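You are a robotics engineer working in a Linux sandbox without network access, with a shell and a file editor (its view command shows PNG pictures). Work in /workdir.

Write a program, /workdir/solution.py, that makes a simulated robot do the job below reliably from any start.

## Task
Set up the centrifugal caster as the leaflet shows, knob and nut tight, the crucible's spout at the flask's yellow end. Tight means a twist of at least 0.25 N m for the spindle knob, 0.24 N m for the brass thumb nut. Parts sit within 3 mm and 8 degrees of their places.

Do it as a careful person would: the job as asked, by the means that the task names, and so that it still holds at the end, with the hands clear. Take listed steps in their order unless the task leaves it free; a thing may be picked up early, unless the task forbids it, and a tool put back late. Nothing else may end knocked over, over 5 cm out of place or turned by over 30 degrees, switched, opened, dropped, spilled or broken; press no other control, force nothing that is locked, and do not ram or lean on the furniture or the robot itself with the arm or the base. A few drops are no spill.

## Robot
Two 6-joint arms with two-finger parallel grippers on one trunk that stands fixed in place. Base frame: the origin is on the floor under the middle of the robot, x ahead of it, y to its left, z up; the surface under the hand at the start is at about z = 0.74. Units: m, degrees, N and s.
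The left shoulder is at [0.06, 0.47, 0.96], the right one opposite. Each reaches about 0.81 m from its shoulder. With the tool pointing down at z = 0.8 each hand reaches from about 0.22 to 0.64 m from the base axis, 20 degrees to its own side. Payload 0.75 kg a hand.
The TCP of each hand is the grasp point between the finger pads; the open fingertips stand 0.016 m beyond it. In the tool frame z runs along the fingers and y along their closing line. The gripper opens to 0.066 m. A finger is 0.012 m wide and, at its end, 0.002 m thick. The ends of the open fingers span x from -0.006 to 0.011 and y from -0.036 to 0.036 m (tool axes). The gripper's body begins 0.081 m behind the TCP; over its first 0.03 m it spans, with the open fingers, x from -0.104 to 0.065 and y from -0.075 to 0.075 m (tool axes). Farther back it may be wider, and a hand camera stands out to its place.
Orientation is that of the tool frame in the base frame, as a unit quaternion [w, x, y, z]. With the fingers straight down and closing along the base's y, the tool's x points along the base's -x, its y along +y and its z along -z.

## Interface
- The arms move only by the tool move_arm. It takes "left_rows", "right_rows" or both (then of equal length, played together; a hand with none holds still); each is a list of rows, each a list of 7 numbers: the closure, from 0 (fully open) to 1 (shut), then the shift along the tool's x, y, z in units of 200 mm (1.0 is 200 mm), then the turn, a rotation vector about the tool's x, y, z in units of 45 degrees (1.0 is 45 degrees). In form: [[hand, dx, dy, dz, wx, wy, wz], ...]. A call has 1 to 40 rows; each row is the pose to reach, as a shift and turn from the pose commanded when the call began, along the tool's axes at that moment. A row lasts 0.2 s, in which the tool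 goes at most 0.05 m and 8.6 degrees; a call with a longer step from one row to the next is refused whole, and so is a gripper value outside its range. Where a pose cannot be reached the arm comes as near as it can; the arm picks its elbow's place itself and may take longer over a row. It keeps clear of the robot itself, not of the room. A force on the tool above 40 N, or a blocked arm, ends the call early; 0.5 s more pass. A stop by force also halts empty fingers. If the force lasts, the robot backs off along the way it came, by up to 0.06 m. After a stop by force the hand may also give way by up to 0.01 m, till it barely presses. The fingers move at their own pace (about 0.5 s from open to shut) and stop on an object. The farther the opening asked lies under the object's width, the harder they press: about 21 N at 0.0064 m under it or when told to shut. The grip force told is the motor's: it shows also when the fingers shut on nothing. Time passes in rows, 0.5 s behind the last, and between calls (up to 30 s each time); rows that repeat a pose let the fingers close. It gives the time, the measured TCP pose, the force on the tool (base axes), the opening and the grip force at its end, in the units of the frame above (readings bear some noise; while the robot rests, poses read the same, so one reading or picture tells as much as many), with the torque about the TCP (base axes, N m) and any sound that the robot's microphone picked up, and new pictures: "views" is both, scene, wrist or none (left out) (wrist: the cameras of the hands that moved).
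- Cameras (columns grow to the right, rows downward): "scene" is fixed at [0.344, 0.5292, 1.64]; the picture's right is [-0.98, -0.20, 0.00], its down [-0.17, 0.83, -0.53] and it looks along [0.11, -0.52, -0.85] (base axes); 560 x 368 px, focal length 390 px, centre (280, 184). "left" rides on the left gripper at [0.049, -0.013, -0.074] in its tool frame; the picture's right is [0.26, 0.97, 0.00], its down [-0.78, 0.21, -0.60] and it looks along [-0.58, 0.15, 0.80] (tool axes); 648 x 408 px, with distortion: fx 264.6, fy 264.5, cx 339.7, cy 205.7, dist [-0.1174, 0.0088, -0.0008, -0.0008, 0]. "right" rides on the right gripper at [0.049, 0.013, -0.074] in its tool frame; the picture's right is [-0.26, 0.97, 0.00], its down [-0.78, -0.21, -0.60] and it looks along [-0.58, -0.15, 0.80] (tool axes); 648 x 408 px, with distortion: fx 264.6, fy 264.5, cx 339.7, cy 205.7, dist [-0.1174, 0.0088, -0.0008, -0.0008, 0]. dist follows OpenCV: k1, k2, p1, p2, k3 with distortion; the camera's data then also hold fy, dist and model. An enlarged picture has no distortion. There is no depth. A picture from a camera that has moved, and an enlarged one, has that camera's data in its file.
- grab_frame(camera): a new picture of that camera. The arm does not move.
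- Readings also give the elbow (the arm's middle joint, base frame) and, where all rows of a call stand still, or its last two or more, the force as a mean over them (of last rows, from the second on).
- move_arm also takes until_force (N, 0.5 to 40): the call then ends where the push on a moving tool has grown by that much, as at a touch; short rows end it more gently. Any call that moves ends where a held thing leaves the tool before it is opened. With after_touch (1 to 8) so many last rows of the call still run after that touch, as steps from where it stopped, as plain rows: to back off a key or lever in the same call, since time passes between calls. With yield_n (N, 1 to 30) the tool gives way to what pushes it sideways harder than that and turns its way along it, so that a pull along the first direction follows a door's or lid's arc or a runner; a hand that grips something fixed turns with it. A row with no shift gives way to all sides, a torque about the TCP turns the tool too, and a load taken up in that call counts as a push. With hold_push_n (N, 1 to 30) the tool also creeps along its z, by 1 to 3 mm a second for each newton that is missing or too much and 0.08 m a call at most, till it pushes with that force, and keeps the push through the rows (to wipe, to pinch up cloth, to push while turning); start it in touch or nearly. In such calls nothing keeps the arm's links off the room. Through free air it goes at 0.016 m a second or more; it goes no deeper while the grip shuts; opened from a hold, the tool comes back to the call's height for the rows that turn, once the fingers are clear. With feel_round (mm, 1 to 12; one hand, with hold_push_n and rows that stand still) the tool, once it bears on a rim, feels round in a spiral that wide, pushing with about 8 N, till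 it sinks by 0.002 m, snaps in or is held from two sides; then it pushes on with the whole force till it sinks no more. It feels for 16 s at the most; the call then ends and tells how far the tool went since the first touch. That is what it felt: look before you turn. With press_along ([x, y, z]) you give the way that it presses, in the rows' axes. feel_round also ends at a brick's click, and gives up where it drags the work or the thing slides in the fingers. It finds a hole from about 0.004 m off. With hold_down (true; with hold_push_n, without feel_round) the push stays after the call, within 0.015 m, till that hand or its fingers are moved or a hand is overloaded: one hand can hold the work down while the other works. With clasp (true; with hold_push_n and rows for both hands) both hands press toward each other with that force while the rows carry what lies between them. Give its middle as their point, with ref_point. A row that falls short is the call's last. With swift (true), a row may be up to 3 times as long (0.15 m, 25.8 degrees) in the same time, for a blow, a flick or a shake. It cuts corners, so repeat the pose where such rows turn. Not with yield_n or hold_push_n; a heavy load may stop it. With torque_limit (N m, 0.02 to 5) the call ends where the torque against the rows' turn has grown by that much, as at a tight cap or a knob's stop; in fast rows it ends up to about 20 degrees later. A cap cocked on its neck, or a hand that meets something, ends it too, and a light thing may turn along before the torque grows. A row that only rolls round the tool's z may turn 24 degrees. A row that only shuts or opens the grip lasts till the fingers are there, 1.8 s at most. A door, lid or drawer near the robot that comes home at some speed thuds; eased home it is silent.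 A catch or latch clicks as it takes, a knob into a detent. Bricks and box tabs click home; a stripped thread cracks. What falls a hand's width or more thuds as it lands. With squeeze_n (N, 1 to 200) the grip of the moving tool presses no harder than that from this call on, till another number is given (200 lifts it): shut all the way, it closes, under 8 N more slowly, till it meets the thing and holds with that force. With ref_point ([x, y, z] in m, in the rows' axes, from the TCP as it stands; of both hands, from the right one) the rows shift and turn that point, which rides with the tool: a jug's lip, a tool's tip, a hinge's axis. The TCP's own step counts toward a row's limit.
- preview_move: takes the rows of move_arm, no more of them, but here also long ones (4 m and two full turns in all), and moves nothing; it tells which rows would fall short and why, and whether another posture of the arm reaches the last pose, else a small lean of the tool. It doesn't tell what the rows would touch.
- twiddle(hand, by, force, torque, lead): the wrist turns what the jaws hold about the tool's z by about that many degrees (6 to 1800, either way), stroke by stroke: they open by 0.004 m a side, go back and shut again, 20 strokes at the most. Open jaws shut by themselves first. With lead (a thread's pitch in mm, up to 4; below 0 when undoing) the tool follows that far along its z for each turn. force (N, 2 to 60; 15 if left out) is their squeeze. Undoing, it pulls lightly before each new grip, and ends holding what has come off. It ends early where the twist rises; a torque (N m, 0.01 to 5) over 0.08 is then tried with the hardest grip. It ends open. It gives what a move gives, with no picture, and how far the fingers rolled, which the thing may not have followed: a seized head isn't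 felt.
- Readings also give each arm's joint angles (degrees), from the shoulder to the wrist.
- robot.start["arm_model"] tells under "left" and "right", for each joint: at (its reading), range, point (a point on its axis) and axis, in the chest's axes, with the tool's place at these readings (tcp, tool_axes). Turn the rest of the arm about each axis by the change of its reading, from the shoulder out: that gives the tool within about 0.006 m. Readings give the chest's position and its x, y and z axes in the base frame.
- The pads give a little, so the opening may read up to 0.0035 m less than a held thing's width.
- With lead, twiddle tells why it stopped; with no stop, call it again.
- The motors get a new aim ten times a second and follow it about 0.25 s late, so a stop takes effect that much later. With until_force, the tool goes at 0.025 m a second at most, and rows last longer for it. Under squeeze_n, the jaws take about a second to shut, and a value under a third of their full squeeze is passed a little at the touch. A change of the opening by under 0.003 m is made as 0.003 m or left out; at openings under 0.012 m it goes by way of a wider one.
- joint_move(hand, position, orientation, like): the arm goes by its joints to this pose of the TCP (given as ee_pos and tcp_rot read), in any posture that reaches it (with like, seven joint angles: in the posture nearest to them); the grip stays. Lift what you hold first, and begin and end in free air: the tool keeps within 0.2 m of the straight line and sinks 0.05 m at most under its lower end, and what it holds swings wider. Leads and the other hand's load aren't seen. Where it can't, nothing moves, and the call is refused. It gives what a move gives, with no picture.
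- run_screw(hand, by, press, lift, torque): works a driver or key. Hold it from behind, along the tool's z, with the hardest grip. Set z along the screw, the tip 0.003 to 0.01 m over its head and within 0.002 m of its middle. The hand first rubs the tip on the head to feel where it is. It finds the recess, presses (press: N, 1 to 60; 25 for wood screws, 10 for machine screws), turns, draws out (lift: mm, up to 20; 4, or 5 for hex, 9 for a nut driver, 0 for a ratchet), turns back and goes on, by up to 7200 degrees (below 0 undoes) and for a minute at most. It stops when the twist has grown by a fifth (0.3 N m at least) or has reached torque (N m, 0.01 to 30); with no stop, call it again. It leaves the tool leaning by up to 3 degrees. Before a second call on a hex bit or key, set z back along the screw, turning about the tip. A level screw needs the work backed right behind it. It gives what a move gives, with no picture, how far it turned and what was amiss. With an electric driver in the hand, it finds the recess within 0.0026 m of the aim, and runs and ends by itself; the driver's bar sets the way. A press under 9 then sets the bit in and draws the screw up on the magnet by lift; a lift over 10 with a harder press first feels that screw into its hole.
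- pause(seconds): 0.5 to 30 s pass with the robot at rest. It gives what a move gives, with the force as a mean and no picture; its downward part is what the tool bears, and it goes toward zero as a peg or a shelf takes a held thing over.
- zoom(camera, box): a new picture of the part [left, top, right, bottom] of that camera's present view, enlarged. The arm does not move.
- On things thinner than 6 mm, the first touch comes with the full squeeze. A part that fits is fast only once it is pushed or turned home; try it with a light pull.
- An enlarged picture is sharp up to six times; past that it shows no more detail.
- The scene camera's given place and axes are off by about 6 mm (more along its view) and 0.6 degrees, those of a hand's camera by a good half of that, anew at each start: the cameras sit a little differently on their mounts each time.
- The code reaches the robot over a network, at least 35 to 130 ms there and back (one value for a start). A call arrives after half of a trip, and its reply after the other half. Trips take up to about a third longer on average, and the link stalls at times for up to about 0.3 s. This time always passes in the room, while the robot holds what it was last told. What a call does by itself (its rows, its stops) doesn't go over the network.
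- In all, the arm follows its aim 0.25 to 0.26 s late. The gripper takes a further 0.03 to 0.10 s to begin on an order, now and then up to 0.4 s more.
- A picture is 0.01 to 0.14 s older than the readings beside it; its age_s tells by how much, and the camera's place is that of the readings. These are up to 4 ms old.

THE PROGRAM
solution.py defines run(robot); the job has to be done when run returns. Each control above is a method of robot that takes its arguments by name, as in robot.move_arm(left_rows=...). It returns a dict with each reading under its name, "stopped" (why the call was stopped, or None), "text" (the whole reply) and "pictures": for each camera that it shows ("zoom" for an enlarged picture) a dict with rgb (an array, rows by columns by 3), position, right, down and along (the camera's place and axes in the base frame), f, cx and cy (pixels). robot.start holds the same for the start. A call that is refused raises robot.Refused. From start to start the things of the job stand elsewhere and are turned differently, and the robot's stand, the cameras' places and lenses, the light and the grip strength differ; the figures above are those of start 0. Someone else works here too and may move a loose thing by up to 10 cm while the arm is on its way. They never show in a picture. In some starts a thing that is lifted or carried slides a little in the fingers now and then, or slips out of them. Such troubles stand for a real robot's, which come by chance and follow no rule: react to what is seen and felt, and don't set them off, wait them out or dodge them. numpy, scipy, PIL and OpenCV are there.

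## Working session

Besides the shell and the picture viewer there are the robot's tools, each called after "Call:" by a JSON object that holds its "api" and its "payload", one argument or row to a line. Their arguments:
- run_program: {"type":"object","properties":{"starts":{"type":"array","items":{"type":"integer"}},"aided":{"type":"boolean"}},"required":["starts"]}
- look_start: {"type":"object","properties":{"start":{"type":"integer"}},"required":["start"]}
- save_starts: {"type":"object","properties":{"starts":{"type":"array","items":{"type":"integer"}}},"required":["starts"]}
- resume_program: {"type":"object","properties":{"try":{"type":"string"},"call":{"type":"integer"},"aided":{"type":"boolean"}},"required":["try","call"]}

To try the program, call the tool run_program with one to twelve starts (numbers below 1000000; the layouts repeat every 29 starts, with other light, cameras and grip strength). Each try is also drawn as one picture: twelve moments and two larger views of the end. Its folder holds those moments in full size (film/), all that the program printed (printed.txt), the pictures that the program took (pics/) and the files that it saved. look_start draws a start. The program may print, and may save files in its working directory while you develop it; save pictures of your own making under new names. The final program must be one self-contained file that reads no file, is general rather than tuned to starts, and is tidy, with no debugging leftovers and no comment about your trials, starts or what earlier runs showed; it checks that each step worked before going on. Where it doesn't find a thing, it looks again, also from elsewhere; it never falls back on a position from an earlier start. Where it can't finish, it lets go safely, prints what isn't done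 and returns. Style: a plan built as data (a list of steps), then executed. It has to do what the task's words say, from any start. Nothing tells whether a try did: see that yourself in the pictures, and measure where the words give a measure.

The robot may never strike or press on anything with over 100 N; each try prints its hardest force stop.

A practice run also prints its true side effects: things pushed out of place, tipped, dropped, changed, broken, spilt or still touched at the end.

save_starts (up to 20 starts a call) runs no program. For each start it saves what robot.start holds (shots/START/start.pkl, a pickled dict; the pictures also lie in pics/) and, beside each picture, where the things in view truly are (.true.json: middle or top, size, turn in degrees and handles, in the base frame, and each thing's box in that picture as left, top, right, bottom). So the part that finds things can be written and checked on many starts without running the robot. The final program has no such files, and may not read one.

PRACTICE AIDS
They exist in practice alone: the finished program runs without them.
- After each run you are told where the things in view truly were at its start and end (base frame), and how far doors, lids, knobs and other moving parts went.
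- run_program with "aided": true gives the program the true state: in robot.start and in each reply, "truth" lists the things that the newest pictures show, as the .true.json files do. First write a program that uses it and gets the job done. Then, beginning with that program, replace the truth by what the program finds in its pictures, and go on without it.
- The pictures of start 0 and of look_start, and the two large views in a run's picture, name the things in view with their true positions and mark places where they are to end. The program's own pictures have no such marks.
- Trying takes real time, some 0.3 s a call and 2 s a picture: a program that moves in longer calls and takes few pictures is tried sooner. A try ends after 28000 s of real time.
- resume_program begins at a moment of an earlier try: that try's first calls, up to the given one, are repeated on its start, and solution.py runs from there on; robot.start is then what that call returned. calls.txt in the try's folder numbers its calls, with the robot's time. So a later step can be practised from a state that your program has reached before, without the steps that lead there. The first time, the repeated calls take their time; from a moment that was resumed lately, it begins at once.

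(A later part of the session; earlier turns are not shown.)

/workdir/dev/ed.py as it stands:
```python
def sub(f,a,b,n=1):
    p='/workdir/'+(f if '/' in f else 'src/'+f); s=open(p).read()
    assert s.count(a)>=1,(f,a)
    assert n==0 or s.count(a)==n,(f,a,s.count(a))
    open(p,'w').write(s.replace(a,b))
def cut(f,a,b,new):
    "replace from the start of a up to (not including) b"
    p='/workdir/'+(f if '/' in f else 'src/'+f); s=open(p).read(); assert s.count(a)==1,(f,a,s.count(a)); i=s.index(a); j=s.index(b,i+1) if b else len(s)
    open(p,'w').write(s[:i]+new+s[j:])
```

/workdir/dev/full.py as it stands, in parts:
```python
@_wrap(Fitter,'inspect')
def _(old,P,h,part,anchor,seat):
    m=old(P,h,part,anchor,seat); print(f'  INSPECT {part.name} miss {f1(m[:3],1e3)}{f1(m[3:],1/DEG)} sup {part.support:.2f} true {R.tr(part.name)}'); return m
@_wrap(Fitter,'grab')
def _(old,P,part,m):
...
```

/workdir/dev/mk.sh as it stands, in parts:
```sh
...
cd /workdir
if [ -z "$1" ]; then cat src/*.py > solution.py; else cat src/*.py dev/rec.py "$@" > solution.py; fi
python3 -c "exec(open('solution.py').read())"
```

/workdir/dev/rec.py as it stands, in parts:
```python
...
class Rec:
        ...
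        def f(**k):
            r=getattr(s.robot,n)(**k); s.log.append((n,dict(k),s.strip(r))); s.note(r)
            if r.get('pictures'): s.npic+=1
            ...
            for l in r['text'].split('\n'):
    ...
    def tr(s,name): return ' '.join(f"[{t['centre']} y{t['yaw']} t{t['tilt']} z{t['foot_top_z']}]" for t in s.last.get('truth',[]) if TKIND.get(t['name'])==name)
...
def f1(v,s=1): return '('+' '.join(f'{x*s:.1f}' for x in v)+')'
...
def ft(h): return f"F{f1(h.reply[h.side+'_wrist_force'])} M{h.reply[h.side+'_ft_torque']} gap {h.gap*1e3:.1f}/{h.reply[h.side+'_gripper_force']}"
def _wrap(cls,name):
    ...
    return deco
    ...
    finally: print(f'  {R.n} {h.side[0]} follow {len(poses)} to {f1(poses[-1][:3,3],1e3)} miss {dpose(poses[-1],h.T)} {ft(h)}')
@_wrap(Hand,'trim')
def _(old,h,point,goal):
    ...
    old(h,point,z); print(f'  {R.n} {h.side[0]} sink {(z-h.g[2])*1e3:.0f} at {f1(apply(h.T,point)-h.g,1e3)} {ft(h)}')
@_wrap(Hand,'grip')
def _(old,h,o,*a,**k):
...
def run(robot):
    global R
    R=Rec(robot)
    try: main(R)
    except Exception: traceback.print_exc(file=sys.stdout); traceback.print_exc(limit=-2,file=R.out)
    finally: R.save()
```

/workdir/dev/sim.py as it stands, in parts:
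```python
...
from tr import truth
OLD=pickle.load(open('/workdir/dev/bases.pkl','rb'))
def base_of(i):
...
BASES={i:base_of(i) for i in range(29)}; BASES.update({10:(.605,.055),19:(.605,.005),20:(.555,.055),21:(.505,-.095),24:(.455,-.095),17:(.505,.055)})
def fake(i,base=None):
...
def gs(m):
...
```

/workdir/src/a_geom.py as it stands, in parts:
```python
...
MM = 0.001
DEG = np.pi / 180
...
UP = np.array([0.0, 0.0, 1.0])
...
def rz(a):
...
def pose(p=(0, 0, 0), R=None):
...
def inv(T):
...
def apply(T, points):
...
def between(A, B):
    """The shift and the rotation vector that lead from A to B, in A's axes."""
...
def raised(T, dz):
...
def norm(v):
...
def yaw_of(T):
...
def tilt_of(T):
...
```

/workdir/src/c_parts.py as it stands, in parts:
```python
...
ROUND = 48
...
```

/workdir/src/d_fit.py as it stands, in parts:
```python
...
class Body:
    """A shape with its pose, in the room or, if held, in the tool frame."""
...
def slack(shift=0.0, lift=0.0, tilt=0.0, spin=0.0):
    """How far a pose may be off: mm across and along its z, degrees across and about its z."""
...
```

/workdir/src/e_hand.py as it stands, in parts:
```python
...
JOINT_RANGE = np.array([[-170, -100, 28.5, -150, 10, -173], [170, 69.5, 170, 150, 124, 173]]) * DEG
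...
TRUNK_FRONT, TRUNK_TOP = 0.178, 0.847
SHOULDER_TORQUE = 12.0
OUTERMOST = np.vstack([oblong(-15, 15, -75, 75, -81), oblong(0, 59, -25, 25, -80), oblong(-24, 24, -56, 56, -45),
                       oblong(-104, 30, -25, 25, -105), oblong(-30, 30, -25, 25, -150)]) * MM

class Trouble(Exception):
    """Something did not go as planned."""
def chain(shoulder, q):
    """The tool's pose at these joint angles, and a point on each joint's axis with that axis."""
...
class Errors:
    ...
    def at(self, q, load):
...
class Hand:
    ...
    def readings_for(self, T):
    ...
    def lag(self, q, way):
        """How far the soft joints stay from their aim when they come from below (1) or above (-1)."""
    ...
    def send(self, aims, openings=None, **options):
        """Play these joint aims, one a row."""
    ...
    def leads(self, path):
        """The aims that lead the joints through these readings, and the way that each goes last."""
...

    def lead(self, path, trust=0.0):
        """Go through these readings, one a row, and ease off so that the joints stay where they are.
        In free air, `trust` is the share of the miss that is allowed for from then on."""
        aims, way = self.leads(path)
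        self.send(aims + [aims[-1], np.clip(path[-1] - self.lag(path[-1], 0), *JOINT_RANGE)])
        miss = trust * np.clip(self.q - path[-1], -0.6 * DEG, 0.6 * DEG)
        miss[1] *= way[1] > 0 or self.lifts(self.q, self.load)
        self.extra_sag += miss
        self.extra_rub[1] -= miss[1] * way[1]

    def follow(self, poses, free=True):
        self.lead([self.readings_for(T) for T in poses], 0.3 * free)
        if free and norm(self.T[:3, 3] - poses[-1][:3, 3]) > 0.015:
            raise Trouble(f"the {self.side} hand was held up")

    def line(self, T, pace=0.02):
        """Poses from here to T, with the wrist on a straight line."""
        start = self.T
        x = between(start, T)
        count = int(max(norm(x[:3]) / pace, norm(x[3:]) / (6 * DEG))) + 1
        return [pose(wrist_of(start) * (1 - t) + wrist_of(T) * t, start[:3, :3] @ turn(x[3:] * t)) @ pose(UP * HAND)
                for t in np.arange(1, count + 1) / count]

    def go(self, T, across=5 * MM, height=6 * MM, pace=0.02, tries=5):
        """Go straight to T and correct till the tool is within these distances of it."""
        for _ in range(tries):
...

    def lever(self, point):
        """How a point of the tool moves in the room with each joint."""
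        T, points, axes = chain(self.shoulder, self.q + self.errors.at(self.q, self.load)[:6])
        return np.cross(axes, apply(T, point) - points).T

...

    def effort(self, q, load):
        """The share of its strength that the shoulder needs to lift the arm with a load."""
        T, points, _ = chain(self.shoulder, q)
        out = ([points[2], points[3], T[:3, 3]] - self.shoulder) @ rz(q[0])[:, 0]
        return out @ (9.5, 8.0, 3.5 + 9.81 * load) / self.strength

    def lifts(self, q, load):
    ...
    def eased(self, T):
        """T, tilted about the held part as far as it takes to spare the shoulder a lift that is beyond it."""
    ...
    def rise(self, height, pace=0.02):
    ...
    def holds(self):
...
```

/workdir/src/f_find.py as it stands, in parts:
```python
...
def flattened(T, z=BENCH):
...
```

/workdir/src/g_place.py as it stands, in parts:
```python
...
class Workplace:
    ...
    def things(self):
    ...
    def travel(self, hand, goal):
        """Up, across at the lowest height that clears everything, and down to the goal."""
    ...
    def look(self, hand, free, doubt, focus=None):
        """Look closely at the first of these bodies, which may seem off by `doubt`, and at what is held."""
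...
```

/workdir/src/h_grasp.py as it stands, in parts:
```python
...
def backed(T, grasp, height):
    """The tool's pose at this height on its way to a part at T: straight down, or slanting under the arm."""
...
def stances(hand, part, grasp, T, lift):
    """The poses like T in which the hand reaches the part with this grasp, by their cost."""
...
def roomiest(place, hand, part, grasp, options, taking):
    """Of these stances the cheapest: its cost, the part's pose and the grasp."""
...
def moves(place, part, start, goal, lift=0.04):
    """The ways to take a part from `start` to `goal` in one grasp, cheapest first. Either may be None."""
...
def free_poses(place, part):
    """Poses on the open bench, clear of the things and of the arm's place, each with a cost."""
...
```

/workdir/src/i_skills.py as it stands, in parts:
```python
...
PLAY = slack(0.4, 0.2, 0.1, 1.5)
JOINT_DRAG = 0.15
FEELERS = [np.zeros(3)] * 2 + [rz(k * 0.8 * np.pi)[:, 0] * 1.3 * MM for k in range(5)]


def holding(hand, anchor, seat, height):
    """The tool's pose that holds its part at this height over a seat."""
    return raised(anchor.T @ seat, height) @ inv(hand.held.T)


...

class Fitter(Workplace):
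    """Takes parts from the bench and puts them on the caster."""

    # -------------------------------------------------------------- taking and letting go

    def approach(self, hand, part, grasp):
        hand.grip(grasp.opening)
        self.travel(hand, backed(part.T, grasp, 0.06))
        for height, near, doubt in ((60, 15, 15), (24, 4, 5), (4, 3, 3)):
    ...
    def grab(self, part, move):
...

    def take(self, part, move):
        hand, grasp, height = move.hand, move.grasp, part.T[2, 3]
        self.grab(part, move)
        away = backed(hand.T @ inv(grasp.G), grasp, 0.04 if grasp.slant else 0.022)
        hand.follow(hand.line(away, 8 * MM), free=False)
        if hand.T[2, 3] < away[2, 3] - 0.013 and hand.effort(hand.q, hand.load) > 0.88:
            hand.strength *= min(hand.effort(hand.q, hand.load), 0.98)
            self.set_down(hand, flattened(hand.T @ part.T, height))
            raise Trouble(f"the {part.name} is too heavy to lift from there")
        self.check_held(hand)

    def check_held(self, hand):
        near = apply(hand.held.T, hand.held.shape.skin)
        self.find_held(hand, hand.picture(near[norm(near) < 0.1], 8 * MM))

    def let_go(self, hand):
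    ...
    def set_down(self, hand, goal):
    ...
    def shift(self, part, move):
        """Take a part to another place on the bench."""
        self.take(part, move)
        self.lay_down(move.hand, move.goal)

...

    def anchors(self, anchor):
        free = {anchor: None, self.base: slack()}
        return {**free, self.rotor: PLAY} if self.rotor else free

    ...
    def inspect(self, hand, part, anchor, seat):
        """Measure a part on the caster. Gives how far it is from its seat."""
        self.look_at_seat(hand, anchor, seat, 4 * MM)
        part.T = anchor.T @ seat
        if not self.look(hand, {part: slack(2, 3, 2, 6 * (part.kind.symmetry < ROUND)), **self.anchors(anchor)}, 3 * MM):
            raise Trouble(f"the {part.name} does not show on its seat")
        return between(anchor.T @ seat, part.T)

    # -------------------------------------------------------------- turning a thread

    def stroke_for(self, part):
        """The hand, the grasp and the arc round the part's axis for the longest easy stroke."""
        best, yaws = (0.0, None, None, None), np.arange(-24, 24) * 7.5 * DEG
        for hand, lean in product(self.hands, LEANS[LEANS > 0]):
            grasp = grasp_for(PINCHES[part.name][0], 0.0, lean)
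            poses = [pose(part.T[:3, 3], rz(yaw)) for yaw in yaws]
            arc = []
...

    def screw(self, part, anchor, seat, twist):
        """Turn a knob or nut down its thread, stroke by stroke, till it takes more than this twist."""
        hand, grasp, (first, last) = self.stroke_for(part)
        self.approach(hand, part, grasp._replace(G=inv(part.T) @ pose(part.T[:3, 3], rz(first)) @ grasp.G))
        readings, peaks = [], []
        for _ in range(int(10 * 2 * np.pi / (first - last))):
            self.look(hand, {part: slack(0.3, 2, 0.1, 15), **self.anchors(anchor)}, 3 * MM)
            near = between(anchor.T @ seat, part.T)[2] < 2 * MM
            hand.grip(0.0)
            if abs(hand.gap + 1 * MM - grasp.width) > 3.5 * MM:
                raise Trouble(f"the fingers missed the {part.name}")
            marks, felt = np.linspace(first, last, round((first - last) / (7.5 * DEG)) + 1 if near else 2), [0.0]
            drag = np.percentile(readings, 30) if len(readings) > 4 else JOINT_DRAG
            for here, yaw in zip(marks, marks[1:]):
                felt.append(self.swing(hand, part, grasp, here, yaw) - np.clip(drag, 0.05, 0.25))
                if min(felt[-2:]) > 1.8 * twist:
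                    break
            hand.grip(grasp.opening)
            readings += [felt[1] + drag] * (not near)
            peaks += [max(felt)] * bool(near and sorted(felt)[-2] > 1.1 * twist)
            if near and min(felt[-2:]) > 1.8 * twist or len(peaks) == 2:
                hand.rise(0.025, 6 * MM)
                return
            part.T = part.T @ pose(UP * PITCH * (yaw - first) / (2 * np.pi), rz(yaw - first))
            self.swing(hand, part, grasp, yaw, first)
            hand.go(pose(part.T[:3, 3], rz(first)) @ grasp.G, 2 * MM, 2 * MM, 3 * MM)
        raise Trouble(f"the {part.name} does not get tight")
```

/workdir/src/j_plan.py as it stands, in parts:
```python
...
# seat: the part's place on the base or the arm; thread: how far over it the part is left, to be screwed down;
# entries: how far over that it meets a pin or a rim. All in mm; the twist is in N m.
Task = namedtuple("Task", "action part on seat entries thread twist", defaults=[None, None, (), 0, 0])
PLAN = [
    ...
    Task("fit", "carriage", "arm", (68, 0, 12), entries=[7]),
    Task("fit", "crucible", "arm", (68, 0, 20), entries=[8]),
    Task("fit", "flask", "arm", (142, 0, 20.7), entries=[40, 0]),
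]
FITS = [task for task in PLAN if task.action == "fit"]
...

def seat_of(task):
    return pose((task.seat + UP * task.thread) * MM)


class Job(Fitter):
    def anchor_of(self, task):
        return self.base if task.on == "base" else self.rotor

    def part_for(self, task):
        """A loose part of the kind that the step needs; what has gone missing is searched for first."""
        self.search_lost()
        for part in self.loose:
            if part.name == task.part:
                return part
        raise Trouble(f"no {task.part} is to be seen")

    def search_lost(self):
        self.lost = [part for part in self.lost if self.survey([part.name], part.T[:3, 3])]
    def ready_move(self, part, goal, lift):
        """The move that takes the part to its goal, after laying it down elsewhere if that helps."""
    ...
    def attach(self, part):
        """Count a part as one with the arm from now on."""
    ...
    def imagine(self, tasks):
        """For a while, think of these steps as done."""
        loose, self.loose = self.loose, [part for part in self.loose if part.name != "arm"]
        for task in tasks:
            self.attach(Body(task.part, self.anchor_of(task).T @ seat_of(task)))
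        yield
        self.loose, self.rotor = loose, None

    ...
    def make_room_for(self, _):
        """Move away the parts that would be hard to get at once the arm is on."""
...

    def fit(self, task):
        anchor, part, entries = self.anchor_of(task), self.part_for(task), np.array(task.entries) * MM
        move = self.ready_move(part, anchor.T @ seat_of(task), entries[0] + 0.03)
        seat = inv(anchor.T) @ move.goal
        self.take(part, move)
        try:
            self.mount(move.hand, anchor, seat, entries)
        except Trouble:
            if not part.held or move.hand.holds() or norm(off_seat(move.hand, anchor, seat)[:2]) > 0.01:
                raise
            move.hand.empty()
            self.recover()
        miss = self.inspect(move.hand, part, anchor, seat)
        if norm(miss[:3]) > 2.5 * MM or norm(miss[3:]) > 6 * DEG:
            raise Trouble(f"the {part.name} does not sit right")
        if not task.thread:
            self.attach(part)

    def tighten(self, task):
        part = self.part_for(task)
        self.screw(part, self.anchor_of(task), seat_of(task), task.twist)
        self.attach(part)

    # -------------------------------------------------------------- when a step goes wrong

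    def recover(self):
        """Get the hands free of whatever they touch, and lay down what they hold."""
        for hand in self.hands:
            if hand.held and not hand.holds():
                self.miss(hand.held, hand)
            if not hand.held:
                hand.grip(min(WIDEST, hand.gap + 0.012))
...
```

Call:
{"api": "resume_program", "payload": {
  "try": "021_start7",
  "call": 311,
  "aided": true
}}

```text
start 7: the program ran to its end; ended at 575 s after 71 calls; force stops 1, the hardest at 40 N; side effects: caster knob is still touched; picture: runs/023_start7/film.png
truly, at the start (base frame, m): caster arm middle [0.305, 0.093, 0.773], turned -89.0 degrees; spindle collar middle [0.363, 0.173, 0.745], turned -86.0 degrees; large counterweight middle [0.561, 0.409, 0.746], turned 46.0 degrees; large counterweight middle [0.589, 0.289, 0.746], turned 45.0 degrees; small counterweight middle [0.394, 0.264, 0.746], turned -91.0 degrees; crucible carriage middle [0.332, -0.126, 0.748], turned 156.0 degrees; crucible middle [0.315, -0.283, 0.758], turned 144.0 degrees; flask cradle middle [0.392, -0.035, 0.752], turned -87.0 degrees; plaster flask middle [0.613, -0.131, 0.771], turned -61.0 degrees; spindle knob middle [0.472, 0.38, 0.75], turned 97.0 degrees; brass thumb nut middle [0.314, 0.369, 0.747], turned -114.0 degrees; flask rest middle [0.613, -0.13, 0.746], turned -61.0 degrees; pink wax ring middle [0.35, -0.365, 0.765], turned 0.0 degrees; pink wax ring middle [0.4, -0.365, 0.765], turned 0.0 degrees; green wax ring middle [0.35, -0.415, 0.764], turned 0.0 degrees; blue wax ring middle [0.4, -0.415, 0.764], turned 0.0 degrees
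truly, at the end (base frame, m): caster arm middle [0.505, 0.089, 0.835], turned -89.0 degrees; spindle collar middle [0.506, 0.105, 0.819], turned -46.0 degrees; large counterweight middle [0.561, 0.409, 0.746], turned 46.0 degrees; large counterweight middle [0.589, 0.289, 0.746], turned 45.0 degrees; small counterweight middle [0.394, 0.264, 0.746], turned -91.0 degrees; crucible carriage middle [0.332, -0.126, 0.748], turned 156.0 degrees; crucible middle [0.315, -0.283, 0.758], turned 144.0 degrees; flask cradle middle [0.392, -0.035, 0.752], turned -87.0 degrees; plaster flask middle [0.613, -0.131, 0.771], turned -61.0 degrees; spindle knob middle [0.505, 0.105, 0.843], turned 90.0 degrees; brass thumb nut middle [0.314, 0.369, 0.747], turned -114.0 degrees; flask rest middle [0.613, -0.13, 0.746], turned -61.0 degrees; green wax ring middle [0.35, -0.415, 0.764], turned 0.0 degrees; leaflet middle [0.802, 0.158, 0.873], turned -87.0 degrees; pink wax ring middle [0.35, -0.465, 0.765], turned 0.0 degrees; pink wax ring middle [0.35, -0.365, 0.765], turned 0.0 degrees
Traceback (most recent call last):
  File "solution.py", line 702, in lead
    self.send(aims + [aims[-1], np.clip(path[-1] - self.lag(path[-1], 0), *JOINT_RANGE)])
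    ~~~~~~~~~^^^^^^^^^^^^^^^^^^^^^^^^^^^^^^^^^^^^^^^^^^^^^^^^^^^^^^^^^^^^^^^^^^^^^^^^^^^^
  File "solution.py", line 680, in send
    raise Trouble(f"the {self.side} arm stopped: {self.reply['stopped']}")
<run_path>.Trouble: the left arm stopped: stopped in row 5 (left hand): the force on the tool passed its limit at 40 N (the readings are from after the stop); the commanded pose is now the measured one
```

Call:
{"api": "resume_program", "payload": {
  "try": "021_start4",
  "call": 53,
  "aided": true
}}

```text
start 4: the program ran to its end; ended at 260 s after 77 calls; force stops 1, the hardest at 48 N; side effects: caster arm is still touched; picture: runs/024_start4/film.png
truly, at the start (base frame, m): caster arm middle [0.244, -0.024, 0.773], turned -98.0 degrees; spindle collar middle [0.446, 0.256, 0.745], turned -66.0 degrees; large counterweight middle [0.471, 0.171, 0.746], turned -82.0 degrees; large counterweight middle [0.347, 0.107, 0.746], turned 145.0 degrees; small counterweight middle [0.37, 0.271, 0.746], turned -114.0 degrees; crucible carriage middle [0.414, -0.223, 0.748], turned 111.0 degrees; crucible middle [0.307, -0.272, 0.758], turned -110.0 degrees; flask cradle middle [0.292, -0.368, 0.752], turned -126.0 degrees; plaster flask middle [0.523, -0.23, 0.771], turned -119.0 degrees; spindle knob middle [0.487, 0.329, 0.75], turned 119.0 degrees; brass thumb nut middle [0.232, 0.291, 0.747], turned -29.0 degrees; flask rest middle [0.524, -0.229, 0.746], turned -119.0 degrees; leaflet middle [0.671, 0.051, 0.873], turned -94.0 degrees; pink wax ring middle [0.35, -0.465, 0.765], turned 0.0 degrees; pink wax ring middle [0.3, -0.465, 0.765], turned 0.0 degrees; pink wax ring middle [0.4, -0.465, 0.765], turned 0.0 degrees
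truly, at the end (base frame, m): caster arm middle [0.454, -0.011, 0.835], turned -91.0 degrees; spindle collar middle [0.446, 0.256, 0.745], turned -66.0 degrees; large counterweight middle [0.471, 0.171, 0.746], turned -82.0 degrees; large counterweight middle [0.347, 0.107, 0.746], turned 145.0 degrees; small counterweight middle [0.37, 0.271, 0.746], turned -114.0 degrees; crucible carriage middle [0.414, -0.223, 0.748], turned 111.0 degrees; crucible middle [0.307, -0.272, 0.758], turned -110.0 degrees; flask cradle middle [0.292, -0.368, 0.752], turned -126.0 degrees; plaster flask middle [0.523, -0.23, 0.771], turned -119.0 degrees; spindle knob middle [0.487, 0.329, 0.75], turned 119.0 degrees; brass thumb nut middle [0.232, 0.291, 0.747], turned -29.0 degrees; leaflet middle [0.671, 0.051, 0.873], turned -94.0 degrees; flask rest middle [0.524, -0.229, 0.746], turned -119.0 degrees; knurled nut middle [0.475, 0.665, 0.748], turned -90.0 degrees
Traceback (most recent call last):
  File "solution.py", line 702, in lead
    self.send(aims + [aims[-1], np.clip(path[-1] - self.lag(path[-1], 0), *JOINT_RANGE)])
    ~~~~~~~~~^^^^^^^^^^^^^^^^^^^^^^^^^^^^^^^^^^^^^^^^^^^^^^^^^^^^^^^^^^^^^^^^^^^^^^^^^^^^
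  File "solution.py", line 680, in send
    raise Trouble(f"the {self.side} arm stopped: {self.reply['stopped']}")
<run_path>.Trouble: the right arm stopped: stopped in row 3 (right hand): the force on the tool passed its limit at 48 N (the readings are from after the stop); the commanded pose is now the measured one
```

```bash
cd /workdir; grep -E 'RUB|not lifted' runs/023_start7/log.txt | cut -c1-170; tail -32 runs/023_start7/log.txt | head -9| cut -c1-190; echo; grep -E 'RUB|not lifted|sink' runs/024_start4/log.txt | cut -c1-170;  tail -32 runs/024_start4/log.txt | head -10| cut -c1-190
```

```text
RUB ('star', 3.5, 5) 1 (-0.5 0.3 -5.2) (0.2 0.3 0.1) F(4.6 -2.5 6.7) M[-0.05, 0.32, -0.03] gap 40.5/32.6
RUB ('star', 6, 5) 1 (-1.1 0.1 -5.1) (0.4 0.3 -0.1) F(-10.0 6.7 -0.9) M[-0.03, -0.14, -0.03] gap 39.9/31.4
RUB ('spiral', 3.5, 5) 1 (-0.9 0.5 -4.1) (0.3 0.4 0.1) F(3.5 -4.0 2.5) M[0.11, 0.14, -0.04] gap 39.9/30.9
RUB ('spiral', 6, 5) 1 (-0.9 0.2 -4.8) (0.2 0.4 0.2) F(-3.6 2.7 1.3) M[0.02, -0.03, 0.01] gap 39.9/30.7
RUB ('slow', 4.5, 5) 1 (-0.1 0.2 -5.3) (0.3 0.4 0.1) F(-6.4 3.6 0.8) M[-0.03, -0.25, 0.01] gap 39.9/30.5
RUB ('star', 6, 8) 1 (-0.6 0.7 -6.0) (0.4 0.7 -0.0) F(3.7 -4.8 6.0) M[0.42, 0.25, 0.04] gap 39.6/30.5
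RUB ('star', 3.5, 5) 1 (-0.5 0.0 -5.8) (0.3 0.3 0.1) F(-5.0 4.5 3.3) M[-0.15, -0.06, -0.02] gap 39.6/30.7
RUB ('star', 6, 5) 1 (-0.3 -0.2 -6.0) (0.2 0.3 0.0) F(-0.4 0.2 5.1) M[-0.12, -0.05, -0.01] gap 39.6/31.5
RUB ('spiral', 3.5, 5) 1 (-0.5 -0.3 -5.4) (0.2 0.5 0.1) F(5.8 -4.3 7.9) M[-0.01, 0.24, -0.02] gap 39.9/30.6
RUB ('spiral', 6, 5) 1 (-1.5 0.2 -3.4) (0.1 0.4 0.0) F(-10.9 7.0 0.7) M[0.11, -0.28, 0.04] gap 39.6/29.9
RUB ('slow', 4.5, 5) 1 (-0.3 0.0 -5.6) (0.4 0.3 0.0) F(-10.5 8.7 -1.2) M[-0.54, -0.26, 0.04] gap 39.6/30.6
RUB ('star', 6, 8) 1 (-0.4 0.1 -5.8) (-0.1 0.3 -0.1) F(-7.0 4.8 1.1) M[-0.02, -0.34, 0.05] gap 39.6/30.2
RUB ('star', 3.5, 5) 1 (-0.6 -0.1 -5.2) (0.3 0.4 0.1) F(-2.7 0.5 3.7) M[-0.19, -0.15, 0.02] gap 39.6/30.2
RUB ('star', 6, 5) 1 (-0.6 -0.2 -5.7) (0.3 0.2 0.0) F(-3.6 2.8 1.8) M[-0.24, -0.22, 0.03] gap 39.6/29.8
not lifted
not lifted
  379 l follow 4 to (518.8 107.7 869.6) miss (-2.2 -0.0 -7.6)(0.4 0.7 -0.2) F(3.2 -4.5 -10.6) M[0.02, 0.2, 0.01] gap 39.6/30.1
  380 l pic22 held knob sup 0.87/165 change (-1.8 -0.1 4.4)(0.0 -0.9 -0.1) at (516.1 108.2 834.1) tilt 0.2 true [[0.505, 0.105, 0.843] y90.0 t0 z[0.833, 0.853]]
  380 l pic22 base ok=True sup 0.77/155 tool moved rel. (0.1 -0.3 0.3)(-0.1 -0.1 -0.0)
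not lifted
  381 l follow 3 to (517.4 107.9 874.0) miss (-0.7 -0.3 -11.6)(0.2 0.5 -0.1) F(17.9 -15.8 -11.7) M[-0.24, -0.02, 0.03] gap 39.6/30.8
   STOPPED move_arm stopped in row 5 (left hand): the force on the tool passed its limit at 40 N (the readings are from after the stop); the commanded pose is now the measured one
  382 l follow 3 to (517.4 107.9 874.0) miss (-0.3 -0.7 -11.4)(0.2 0.3 0.0) F(-2.8 1.6 -6.4) M[0.16, 0.03, -0.01] gap 39.6/30.1
Traceback (most recent call last):
  File "solution.py", line 1876, in run

  97 r sink -5 at (-1.6 -1.2 -5.3) F(-4.6 -4.3 -6.6) M[0.15, -0.16, -0.02] gap 39.8/33.2
RUB ('star', 3.5, 5) 1 (1.2 -0.4 -6.3) (-0.2 -0.6 0.1) F(3.7 2.9 -2.8) M[-0.16, 0.09, 0.1] gap 39.8/32.7
RUB ('star', 6, 5) 1 (1.3 -0.3 -5.2) (-0.9 -1.6 0.2) F(2.0 0.1 -1.1) M[-0.11, 0.03, 0.11] gap 39.8/33.2
RUB ('spiral', 3.5, 5) 1 (1.6 -0.5 -6.5) (-1.8 -2.1 0.1) F(1.3 -0.9 -1.4) M[0.04, -0.05, -0.02] gap 39.8/32.9
RUB ('spiral', 6, 5) 1 (1.6 -0.7 -6.4) (-2.5 -2.3 -0.2) F(-11.6 -10.8 -4.4) M[0.18, -0.12, -0.03] gap 39.8/33.0
RUB ('slow', 4.5, 5) 1 (1.2 -0.5 -7.4) (-0.9 -0.9 0.0) F(2.6 1.0 3.1) M[-0.18, -0.11, 0.13] gap 39.8/32.9
RUB ('star', 6, 8) 1 (0.7 -0.5 -7.5) (-1.2 -1.2 0.1) F(-1.6 -3.3 5.4) M[0.04, -0.11, 0.02] gap 39.8/33.2
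RUB ('star', 3.5, 5) 1 (1.2 -0.3 -7.0) (-1.0 -0.9 -0.1) F(-2.1 -2.7 3.9) M[-0.1, -0.24, 0.02] gap 39.8/32.6
RUB ('star', 6, 5) 1 (0.6 -0.6 -7.2) (-0.4 -0.3 0.1) F(-1.7 -2.2 3.1) M[-0.14, -0.27, -0.02] gap 39.8/33.2
RUB ('spiral', 3.5, 5) 1 (1.3 -0.4 -7.3) (-1.0 -1.2 0.0) F(8.9 9.5 4.6) M[-0.35, 0.0, 0.01] gap 39.8/33.0
RUB ('spiral', 6, 5) 1 (1.6 -1.6 -6.3) (-0.2 0.2 -0.1) F(-1.3 -1.6 -5.4) M[0.25, -0.19, -0.03] gap 39.8/32.7
RUB ('spiral', 3.5, 5) 1 (1.3 -0.4 -7.3) (-1.0 -1.2 0.0) F(8.9 9.5 4.6) M[-0.35, 0.0, 0.01] gap 39.8/33.0
  127 r follow 4 to (462.9 -17.1 835.2) miss (-0.1 -0.2 -1.2)(0.1 0.0 -0.2) F(4.1 4.2 -4.6) M[-0.03, 0.02, 0.01] gap 39.8/33.0
  128 r pic24 held arm sup 0.89/275 change (-0.3 -0.1 -2.4)(0.1 -5.7 -0.1) at (463.6 2.7 818.2) tilt 4.8 true [[0.456, -0.012, 0.848] y-90.0 t5 z[0.802, 0.895]]
  128 r pic24 base ok=True sup 0.90/153 tool moved rel. (0.1 0.2 0.1)(-0.0 -0.0 0.0)
RUB ('spiral', 6, 5) 1 (1.6 -1.6 -6.3) (-0.2 0.2 -0.1) F(-1.3 -1.6 -5.4) M[0.25, -0.19, -0.03] gap 39.8/32.7
   STOPPED move_arm stopped in row 3 (right hand): the force on the tool passed its limit at 48 N (the readings are from after the stop); the commanded pose is now the measured one
  130 r follow 4 to (463.4 -14.9 835.1) miss (-2.6 -5.2 -15.2)(2.7 -2.3 -0.5) F(-4.9 -6.3 -3.0) M[-0.04, -0.07, -0.02] gap 39.8/32.6
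Traceback (most recent call last):
  File "solution.py", line 1876, in run
    try: main(R)
```

```bash
cd /workdir && awk '/TAKE arm/{f=1} f' runs/021_start4/log.txt | cut -c1-190 | sed -n '9,14p'; grep -vE 'follow|Trace|File|\^|~' runs/021_start5/log.txt | tail -42 | head -24 | cut -c1-170; ls runs/021_start5/*.pkl; cat dev/t20.py; cat dev/ed.py
```

```text
  61 l follow 2 to (252.8 -34.1 761.4) miss (-0.2 -1.3 -0.1)(-0.0 0.0 -0.1) F(-3.0 6.1 -0.2) M[-0.1, -0.03, 0.06] gap 54.0/0.1
  62 l grip 0 F(-1.8 3.3 0.2) M[-0.12, -0.07, 0.08] gap 40.6/33.1
  63 l follow 3 to (252.6 -35.5 783.6) miss (0.3 -1.1 -3.8)(0.3 0.2 0.2) F(0.7 -0.7 -6.3) M[-0.04, 0.05, 0.01] gap 40.1/31.8
  64 l pic38 held arm sup 0.90/441 change (0.6 -0.9 1.3)(3.0 -0.7 -1.2) at (254.5 -10.1 757.1) tilt 3.3 true [[0.246, -0.025, 0.79] y-97.0 t3 z[0.755, 0.825]]
  65 l follow 2 to (253.1 -36.6 799.9) miss (-0.4 -1.6 -2.5)(0.0 0.2 -0.0) F(1.4 -1.9 -6.4) M[0.01, 0.02, 0.05] gap 40.1/32.2
  66 l follow 9 to (267.9 -0.4 782.8) miss (0.7 -0.4 0.7)(-0.2 -0.3 -0.1) F(-1.6 4.0 -4.5) M[-0.12, -0.05, 0.0] gap 40.1/32.1
  7 l pic4 base ok=True sup 0.81/304 tool moved rel. (0.4 -3.6 2.6)(-1.0 -0.1 0.0)
  21 l pic16 base ok=True sup 0.76/472 tool moved rel. (0.2 -0.1 -0.8)(-0.1 -0.3 -0.0)
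  32 r pic23 base ok=True sup 0.80/471 tool moved rel. (-1.7 -6.7 1.7)(1.9 1.9 -5.3)
  39 l pic27 base ok=True sup 0.65/424 tool moved rel. (1.9 0.1 -0.6)(-0.0 -0.1 0.1)
  47 r pic31 base ok=True sup 0.70/404 tool moved rel. (0.0 -0.3 0.2)(-0.0 0.1 -0.1)
== DONE find parts: call 52 t=76.3
== DONE make room for arm: call 52 t=76.3
TAKE arm l cost 5.8 w40 lean 32 cant -8 slant 0 at (251.2 49.8 740.0) to (455.6 2.4 802.0)
  53 l grip 54 F(-0.1 -1.0 -1.4) M[0.01, -0.18, 0.0] gap 54.1/0.1
  55 l pic35 arm ok=False sup 0.34/488 tool moved rel. (0.0 0.0 0.0)(0.0 0.0 -0.0)
fit the arm: the arm is not where it was
== RECOVER: call 55 t=88.9
  56 l grip 66 F(-0.1 -0.7 -0.8) M[0.05, -0.01, -0.05] gap 66.0/0.1
fit the arm: no grasp takes the arm to its place
== RECOVER: call 60 t=98.4
fit the arm: no grasp takes the arm to its place
== RECOVER: call 60 t=98.4
fit the arm: no grasp takes the arm to its place
== RECOVER: call 60 t=98.4
fit the arm: no grasp takes the arm to its place
== RECOVER: call 60 t=98.4
fit the arm: no grasp takes the arm to its place
== RECOVER: call 60 t=98.4
    try: return old(P,task)
runs/021_start5/log.pkl
runs/021_start5/state_52.pkl
runs/021_start5/state_55.pkl
runs/021_start5/state_60.pkl
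from sim import *
for i in map(int,sys.argv[1:]):
    P=fake(i); out=[]; t0=time.time()
    def shift(part,m): out.append(f"<{part.name} {gs(m)} to {m.goal[:2,3].round(2)}>"); part.T=m.goal
    P.shift=shift; P.slide=lambda part,m:(out.append('slide'),shift(part,m))
    P.make_room_for(None); out.append('|')
    for task in FITS:
        part=P.part_for(task); goal=P.anchor_of(task).T@pose(np.array(task.seat)*MM)
        try:
            m=P.ready_move(part,raised(goal,task.thread*MM),(task.entry-task.thread+32)*MM)
            if m.cost>3.5 or m.grasp.slant: out.append(f"{task.part} {gs(m)};")
        except Trouble as e: out.append(f"**{task.part} {'no ideal' if not next(moves(P,part,None,goal),None) else 'no pick'}**")
        if task.thread:
            part.T=raised(goal,0.009)
            try: h,g,(a,b)=P.stroke_for(part); out+=[f"[{h.side[0]} l{np.arcsin(-g.G[2,0])/DEG:.0f} {(a-b)/DEG:.0f}]"]*int(a-b<1.5)
            except Trouble: out.append('**stroke**')
        part.T=goal; P.attach(part)
    print(i,np.round(BASES[i],3),*out,f'{time.time()-t0:.0f}s',flush=True)
def sub(f,a,b,n=1):
    p='/workdir/'+(f if '/' in f else 'src/'+f); s=open(p).read()
    assert s.count(a)>=1,(f,a)
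    assert n==0 or s.count(a)==n,(f,a,s.count(a))
    open(p,'w').write(s.replace(a,b))
def cut(f,a,b,new):
    "replace from the start of a up to (not including) b"
    p='/workdir/'+(f if '/' in f else 'src/'+f); s=open(p).read(); assert s.count(a)==1,(f,a,s.count(a)); i=s.index(a); j=s.index(b,i+1) if b else len(s)
    open(p,'w').write(s[:i]+new+s[j:])
```

```bash
cd /workdir && cp -r src bak/src_02 && cat > /tmp/p1.py <<'E'
import sys; sys.path.insert(0,'/workdir/dev')
from ed import *
cut('e_hand.py','    def lever(self, point):','    def effort(self','''    def rub(self, T, point, radius):
        """Go to T and let the shoulder press a little, while the other joints sweep a point of the tool
        to and fro in one direction after another."""
        q = self.readings_for(raised(self.eased(raised(T, -PRESS)), PRESS))
        true, points, axes = chain(self.shoulder, q + self.errors.at(q, self.load)[:6])
        lever, down = np.cross(axes, apply(true, point) - points).T, np.eye(6)[1]
        t = np.arange(1, 39 if radius else 8)[:, None]
        sweeps = radius * np.sin(t * np.pi / 4) * np.c_[np.cos(t * np.pi / 38), np.sin(t * np.pi / 38), 0 * t]
        rolls = radius / 0.17 * np.sin(t * np.pi / 2.6)
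        wiggle = np.c_[0 * t, 0 * t, np.linalg.solve(lever[:, 2:5], (sweeps - rolls * lever[:, 5]).T).T, rolls]
        aim = q - down * PRESS / lever[2, 1] - self.lag(q, down)
        self.send(list(self.aim + np.minimum(t / 6, 1) * (aim + wiggle - self.aim)) + [aim])

''')
sub('e_hand.py','SHOULDER_TORQUE = 12.0\n','SHOULDER_TORQUE = 12.0\nPRESS = 5 * MM\n')
cut('e_hand.py','    def lead(self, path','    def line(self','''    def follow(self, poses, free=True):
        """Go through these poses, one a row, and ease off so that the joints stay where they are.
        In free air a share of the miss is allowed for from then on."""
        path = [self.readings_for(T) for T in poses]
        aims, way = self.leads(path)
        self.send(aims + [aims[-1], np.clip(path[-1] - self.lag(path[-1], 0), *JOINT_RANGE)])
        if free:
            if norm(self.T[:3, 3] - poses[-1][:3, 3]) > 0.015:
                raise Trouble(f"the {self.side} hand was held up")
            miss = 0.25 * np.clip(self.q - path[-1], -0.6 * DEG, 0.6 * DEG)
            miss[1] *= way[1] > 0 or self.lifts(self.q, self.load)
            self.extra_sag += miss
            self.extra_rub[1] -= miss[1] * way[1]

''')
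sub('i_skills.py','FEELERS = [np.zeros(3)] * 2 + [rz(k * 0.8 * np.pi)[:, 0] * 1.3 * MM for k in range(5)]\n','RUBS = [3.5 * MM, 4.5 * MM, 6 * MM, 4 * MM, 7 * MM]\n')
cut('i_skills.py','def holding(hand','class Fitter','''class Seat(namedtuple("Seat", "anchor place entries loose")):
    """A part's place on the base or the arm. On its way down the part meets a pin or a rim at each of the
    heights `entries`. A loose seat does not centre it."""

    @property
    def T(self):
        return self.anchor.T @ self.place

    def holding(self, hand, height):
        """The tool's pose that holds its part at this height over the seat."""
        return raised(self.T, height) @ inv(hand.held.T)

    def miss(self, hand):
        return between(self.T, hand.T @ hand.held.T)

    def catches(self, T):
        """Whether a part at T is on the seat's pin or within its rim."""
        miss = between(self.T, T)
        return norm(miss[:2]) < 6 * MM and -0.01 < miss[2] < self.entries[0] - 2 * MM


''')
cut('i_skills.py','    def take(self, part, move):','    def check_held','''    def lift(self, hand):
        part, grasp, lying = hand.held, hand.grasp, hand.T @ hand.held.T
        away = backed(hand.T @ inv(grasp.G), grasp, 0.04 if grasp.slant else 0.022)
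        hand.follow(hand.line(away, 8 * MM), free=False)
        if hand.T[2, 3] < away[2, 3] - 0.013 and hand.effort(hand.q, hand.load) > 0.88:
            hand.strength *= min(hand.effort(hand.q, hand.load), 0.98)
            self.set_down(hand, flattened(hand.T @ part.T, lying[2, 3]))
            raise Trouble(f"the {part.name} is too heavy to lift from there")
        self.check_held(hand)

''')
sub('i_skills.py','''        self.take(part, move)
        self.lay_down''','''        self.grab(part, move)
        self.lift(move.hand)
        self.lay_down''')
cut('i_skills.py','    def anchors(self','    # -------------------------------------------------------------- turning','''    def caster(self):
        return {self.base: slack(), self.rotor: PLAY} if self.rotor else {self.base: slack()}

    def look_at_seat(self, hand, seat, doubt):
        skin = apply(seat.anchor.T, seat.anchor.shape.skin)
        if not self.look(hand, {seat.anchor: None, **self.caster()}, doubt, skin[norm(skin - seat.T[:3, 3]) < 0.07]):
            raise Trouble(f"the caster's {seat.anchor.name} does not show as it should")

    def hover(self, hand, seat):
        """Bring the held part over its seat, coming from the shoulder's side."""
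        short = pose(rz(hand.readings_for(seat.holding(hand, 0))[0])[:, 0] * -0.015 * hand.load)
        self.travel(hand, short @ seat.holding(hand, seat.entries[0] + 0.03))
        self.look_at_seat(hand, seat, 0.012)
        for height, near, pace in ((17, 4, 8), (7, 2.5, 4)):
            hand.go(seat.holding(hand, seat.entries[0] + height * MM), near * MM, 4 * MM, pace * MM, 3)
            self.look_at_seat(hand, seat, near * MM)

    def enter(self, hand, seat, entry):
        """Get the held part onto the pin, or past the rim, that it meets at this height."""
        for radius in [0.0] * seat.loose + RUBS:
            if seat.miss(hand)[2] > entry + 9 * MM:
                hand.follow(hand.line(seat.holding(hand, entry + 6 * MM), 4 * MM), free=False)
                self.look_at_seat(hand, seat, 2 * MM)
            height = seat.miss(hand)[2]
            if height < entry - 1.5 * MM:
                return
            hand.rub(seat.holding(hand, min(height, entry + 0.5 * MM)), hand.held.T[:3, 3], radius)
            self.look_at_seat(hand, seat, 2 * MM)
            if norm(seat.miss(hand)[:2]) > 6 * MM:
                break
        raise Trouble(f"the {hand.held.name} does not go on")

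    def lower(self, hand, seat):
        """Lower the held part onto its seat, a piece at a time, working it loose where it sticks."""
        for _ in range(8):
            height = max(seat.miss(hand)[2] - 0.016, -2 * MM)
            hand.follow(hand.line(hand.eased(seat.holding(hand, height)), 3 * MM), free=False)
            if seat.miss(hand)[2] > height + 7 * MM:
                hand.rub(seat.holding(hand, seat.miss(hand)[2]), hand.held.T[:3, 3], RUBS[0])
                self.look_at_seat(hand, seat, 2 * MM)
            if seat.miss(hand)[2] < 2 * MM:
                return

    def centre(self, hand, seat):
        """Lift the held part and set it down again till it is in the middle of its seat."""
        for near in np.linspace(1, 1.8, 6) * MM:
            self.look_at_seat(hand, seat, 2 * MM)
            if norm(seat.miss(hand)[:2]) < near:
                return
            hand.follow(hand.line(seat.holding(hand, 4 * MM), 3 * MM), free=False)
            self.lower(hand, seat)

    def mount(self, hand, seat):
        """Put the held part on its seat and let go."""
        if not seat.catches(hand.T @ hand.held.T):
            self.lift(hand)
            self.hover(hand, seat)
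        for entry in seat.entries:
            self.enter(hand, seat, entry)
        self.lower(hand, seat)
        if seat.loose:
            self.centre(hand, seat)
        self.let_go(hand)
        hand.rise(0.025, 6 * MM)

    def inspect(self, hand, part, seat):
        """Measure a part on the caster: on its seat, where it was let go, or stuck on its way down."""
        self.look_at_seat(hand, seat, 4 * MM)
        free = {part: slack(2, 3, 2, 6 * (part.kind.symmetry < ROUND)), **self.caster()}
        stuck = [raised(seat.T, height) for height in np.arange(5 * MM, seat.entries[0] + 3 * MM, 5 * MM)]
        for T in [seat.T, part.T] + stuck:
            part.T = T
            if self.look(hand, free, 3 * MM):
                return
        self.miss(part, hand)
        raise Trouble(f"the {part.name} does not show on its seat")

''')
sub('i_skills.py','def screw(self, part, anchor, seat, twist)','def screw(self, part, seat, twist)')
sub('i_skills.py','''**self.anchors(anchor)}, 3 * MM)
            near = between(anchor.T @ seat, part.T)''','''**self.caster()}, 3 * MM)
            near = between(seat.T, part.T)''')
sub('j_plan.py','''# entries: how far over that it meets a pin or a rim. All in mm; the twist is in N m.
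Task = namedtuple("Task", "action part on seat entries thread twist", defaults=[None, None, (), 0, 0])''','''# entries: how far over that it meets a pin or a rim; loose: no pin centres it. In mm; the twist is in N m.
Task = namedtuple("Task", "action part on seat entries loose thread twist", defaults=[None, None, (), False, 0, 0])''')
sub('j_plan.py','entries=[8]),','entries=[8], loose=True),')
sub('j_plan.py','entries=[40, 0]),','entries=[45, 32], loose=True),')
cut('j_plan.py','def seat_of(task):','    def part_for','''class Job(Fitter):
    def seat_of(self, task):
        return Seat(self.base if task.on == "base" else self.rotor, pose((task.seat + UP * task.thread) * MM),
                    np.array(task.entries) * MM, task.loose)

''')
sub('j_plan.py','self.anchor_of(task).T @ seat_of(task)','self.seat_of(task).T',2)
cut('j_plan.py','    def fit(self, task):','    # -------------------------------------------------------------- when','''    def fit(self, task):
        seat, part = self.seat_of(task), self.part_for(task)
        move = self.ready_move(part, seat.T, seat.entries[0] + 0.03)
        hand, seat = move.hand, seat._replace(place=inv(seat.anchor.T) @ move.goal)
        self.grab(part, move)
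        try:
            self.mount(hand, seat)
        except Trouble as trouble:
            fell_on = part.held and not hand.holds() and norm(seat.miss(hand)[:2]) < 0.01
            if not (fell_on or part.held and seat.catches(hand.T @ part.T) and not seat.loose):
                raise
            print(f"fit the {part.name}: {trouble}")
            self.let_go(hand)
            self.recover()
        self.inspect(hand, part, seat)
        miss = between(seat.T, part.T)
        if norm(miss[:3]) > 2.5 * MM or norm(miss[3:]) > 6 * DEG:
            raise Trouble(f"the {part.name} does not sit right")
        if not task.thread:
            self.attach(part)

    def tighten(self, task):
        part = self.part_for(task)
        self.screw(part, self.seat_of(task), task.twist)
        self.attach(part)

''')
cut('dev/rec.py',"@_wrap(Hand,'trim')","@_wrap(Hand,'grip')",'''@_wrap(Hand,'rub')
def _(old,h,T,point,r):
    a=apply(h.T,point)-apply(T,point); old(h,T,point,r); print(f'  {R.n} {h.side[0]} rub {r*1e3:.1f} {f1(a,1e3)}->{f1(apply(h.T,point)-apply(T,point),1e3)} tilt {tilt_of(h.T@h.held.T)/DEG:.1f} {ft(h)}')
''')
cut('dev/full.py',"def _(old,P,h,part,anchor,seat):","@_wrap(Fitter,'grab')",'''def _(old,P,h,part,seat):
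    old(P,h,part,seat); m=between(seat.T,part.T); print(f'  INSPECT {part.name} miss {f1(m[:3],1e3)}{f1(m[3:],1/DEG)} sup {part.support:.2f} true {R.tr(part.name)}')
@_wrap(Fitter,'swing')
def _(old,P,h,part,g,a,b):
    t=old(P,h,part,g,a,b); print(f'  {R.n} swing {(b-a)/DEG:.0f} M {t} gap {h.gap*1e3:.1f}'); return t
''')
sub('dev/rec.py',"traceback.print_exc(limit=-2,file=R.out)","print(traceback.format_exc().splitlines()[-1],file=R.out)")
E
python3 /tmp/p1.py && dev/mk.sh dev/full.py
cat > dev/t20.py <<'E'
from sim import *
def dry(P,only=99):
    out=[]
    def shift(part,m): out.append(f"<{part.name} {gs(m)} to {m.goal[:2,3].round(2)} y{yaw_of(m.goal)/DEG:.0f}>"); part.T=m.goal
    P.shift=shift; P.slide=lambda part,m:(out.append('slide'),shift(part,m))
    if only>1: P.make_room_for(None); out.append('|')
    for task in FITS[:only]:
        part=P.part_for(task); seat=P.seat_of(task); goal=raised(seat.T,-task.thread*MM)
        try:
            m=P.ready_move(part,seat.T,seat.entries[0]+0.03)
            if m.cost>3.5 or m.grasp.slant or only==1: out.append(f"{task.part} {gs(m)};")
        except Trouble as e: out.append(f"**{task.part} {'no ideal' if not next(moves(P,part,None,goal),None) else 'no pick'}**")
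        if task.thread:
            part.T=raised(goal,0.009)
            try: h,g,(a,b)=P.stroke_for(part); out+=[f"[{h.side[0]} l{np.arcsin(-g.G[2,0])/DEG:.0f} {(a-b)/DEG:.0f}]"]*int(a-b<1.5)
            except Trouble: out.append('**stroke**')
        part.T=goal; P.attach(part)
    return ' '.join(out)
def chart(P,extra=(),s=900):
    im=np.full((int(.75*s),int(1.1*s),3),255,np.uint8); f=lambda p:np.c_[(0.55-p[:,1])*s,(0.85-p[:,0])*s].astype(np.int32)
    cv2.polylines(im,[f(np.array([[.178,-.55],[.178,.55]]))],False,(0,0,255))
    for b,c in [(b,(0,0,0)) for b in P.things()]+[(b,(255,0,0)) for b in extra]:
        for so in b.shape.solids: cv2.polylines(im,[cv2.convexHull(f(apply(b.T,so.corners)))],True,c)
    return im
if __name__=='__main__':
  for i in map(int,sys.argv[1:]):
    t0=time.time(); print(i,np.round(BASES[i],3),dry(fake(i),int(os.environ.get('ONLY',99))),f'{time.time()-t0:.0f}s',flush=True)
E
cat > dev/t26.py <<'E'
from t20 import *
ims=[]
for i in (10,19):
    P=fake(i); task=FITS[0]; part=P.part_for(task); seat=P.seat_of(task)
    ms=list(islice(moves(P,part,None,seat.T,0.068),40)); print(i,[gs(m) for m in ms])
    fp=free_poses(P,part); print(len(fp)); ex=[]
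    for m in ms[:12]:
        ok=[T for c,T in fp if roomiest(P,m.hand,part,m.grasp,stances(m.hand,part,m.grasp,T,.04),True)[0]<np.inf]; print(len(ok),sum(bool(stances(m.hand,part,m.grasp,T,.04)) for c,T in fp),end='; '); ex+=ok
    ims.append(chart(P,[Body('arm',T) for T in ex[::3]],700))
cv2.imwrite('a.png',np.hstack(ims))
E
cd dev && python3 t26.py
```

```text
10 ['l8.5 w44 l48', 'l9.3 w44 l44', 'l9.4 w44 l48 c4', 'l9.7 w44 l44 c4']
103
26 33; 28 34; 30 35; 30 35; 19 ['r10.0 w44 l48 c-4', 'r10.6 w44 l44 c-4']
145
48 48; 49 49; 
```

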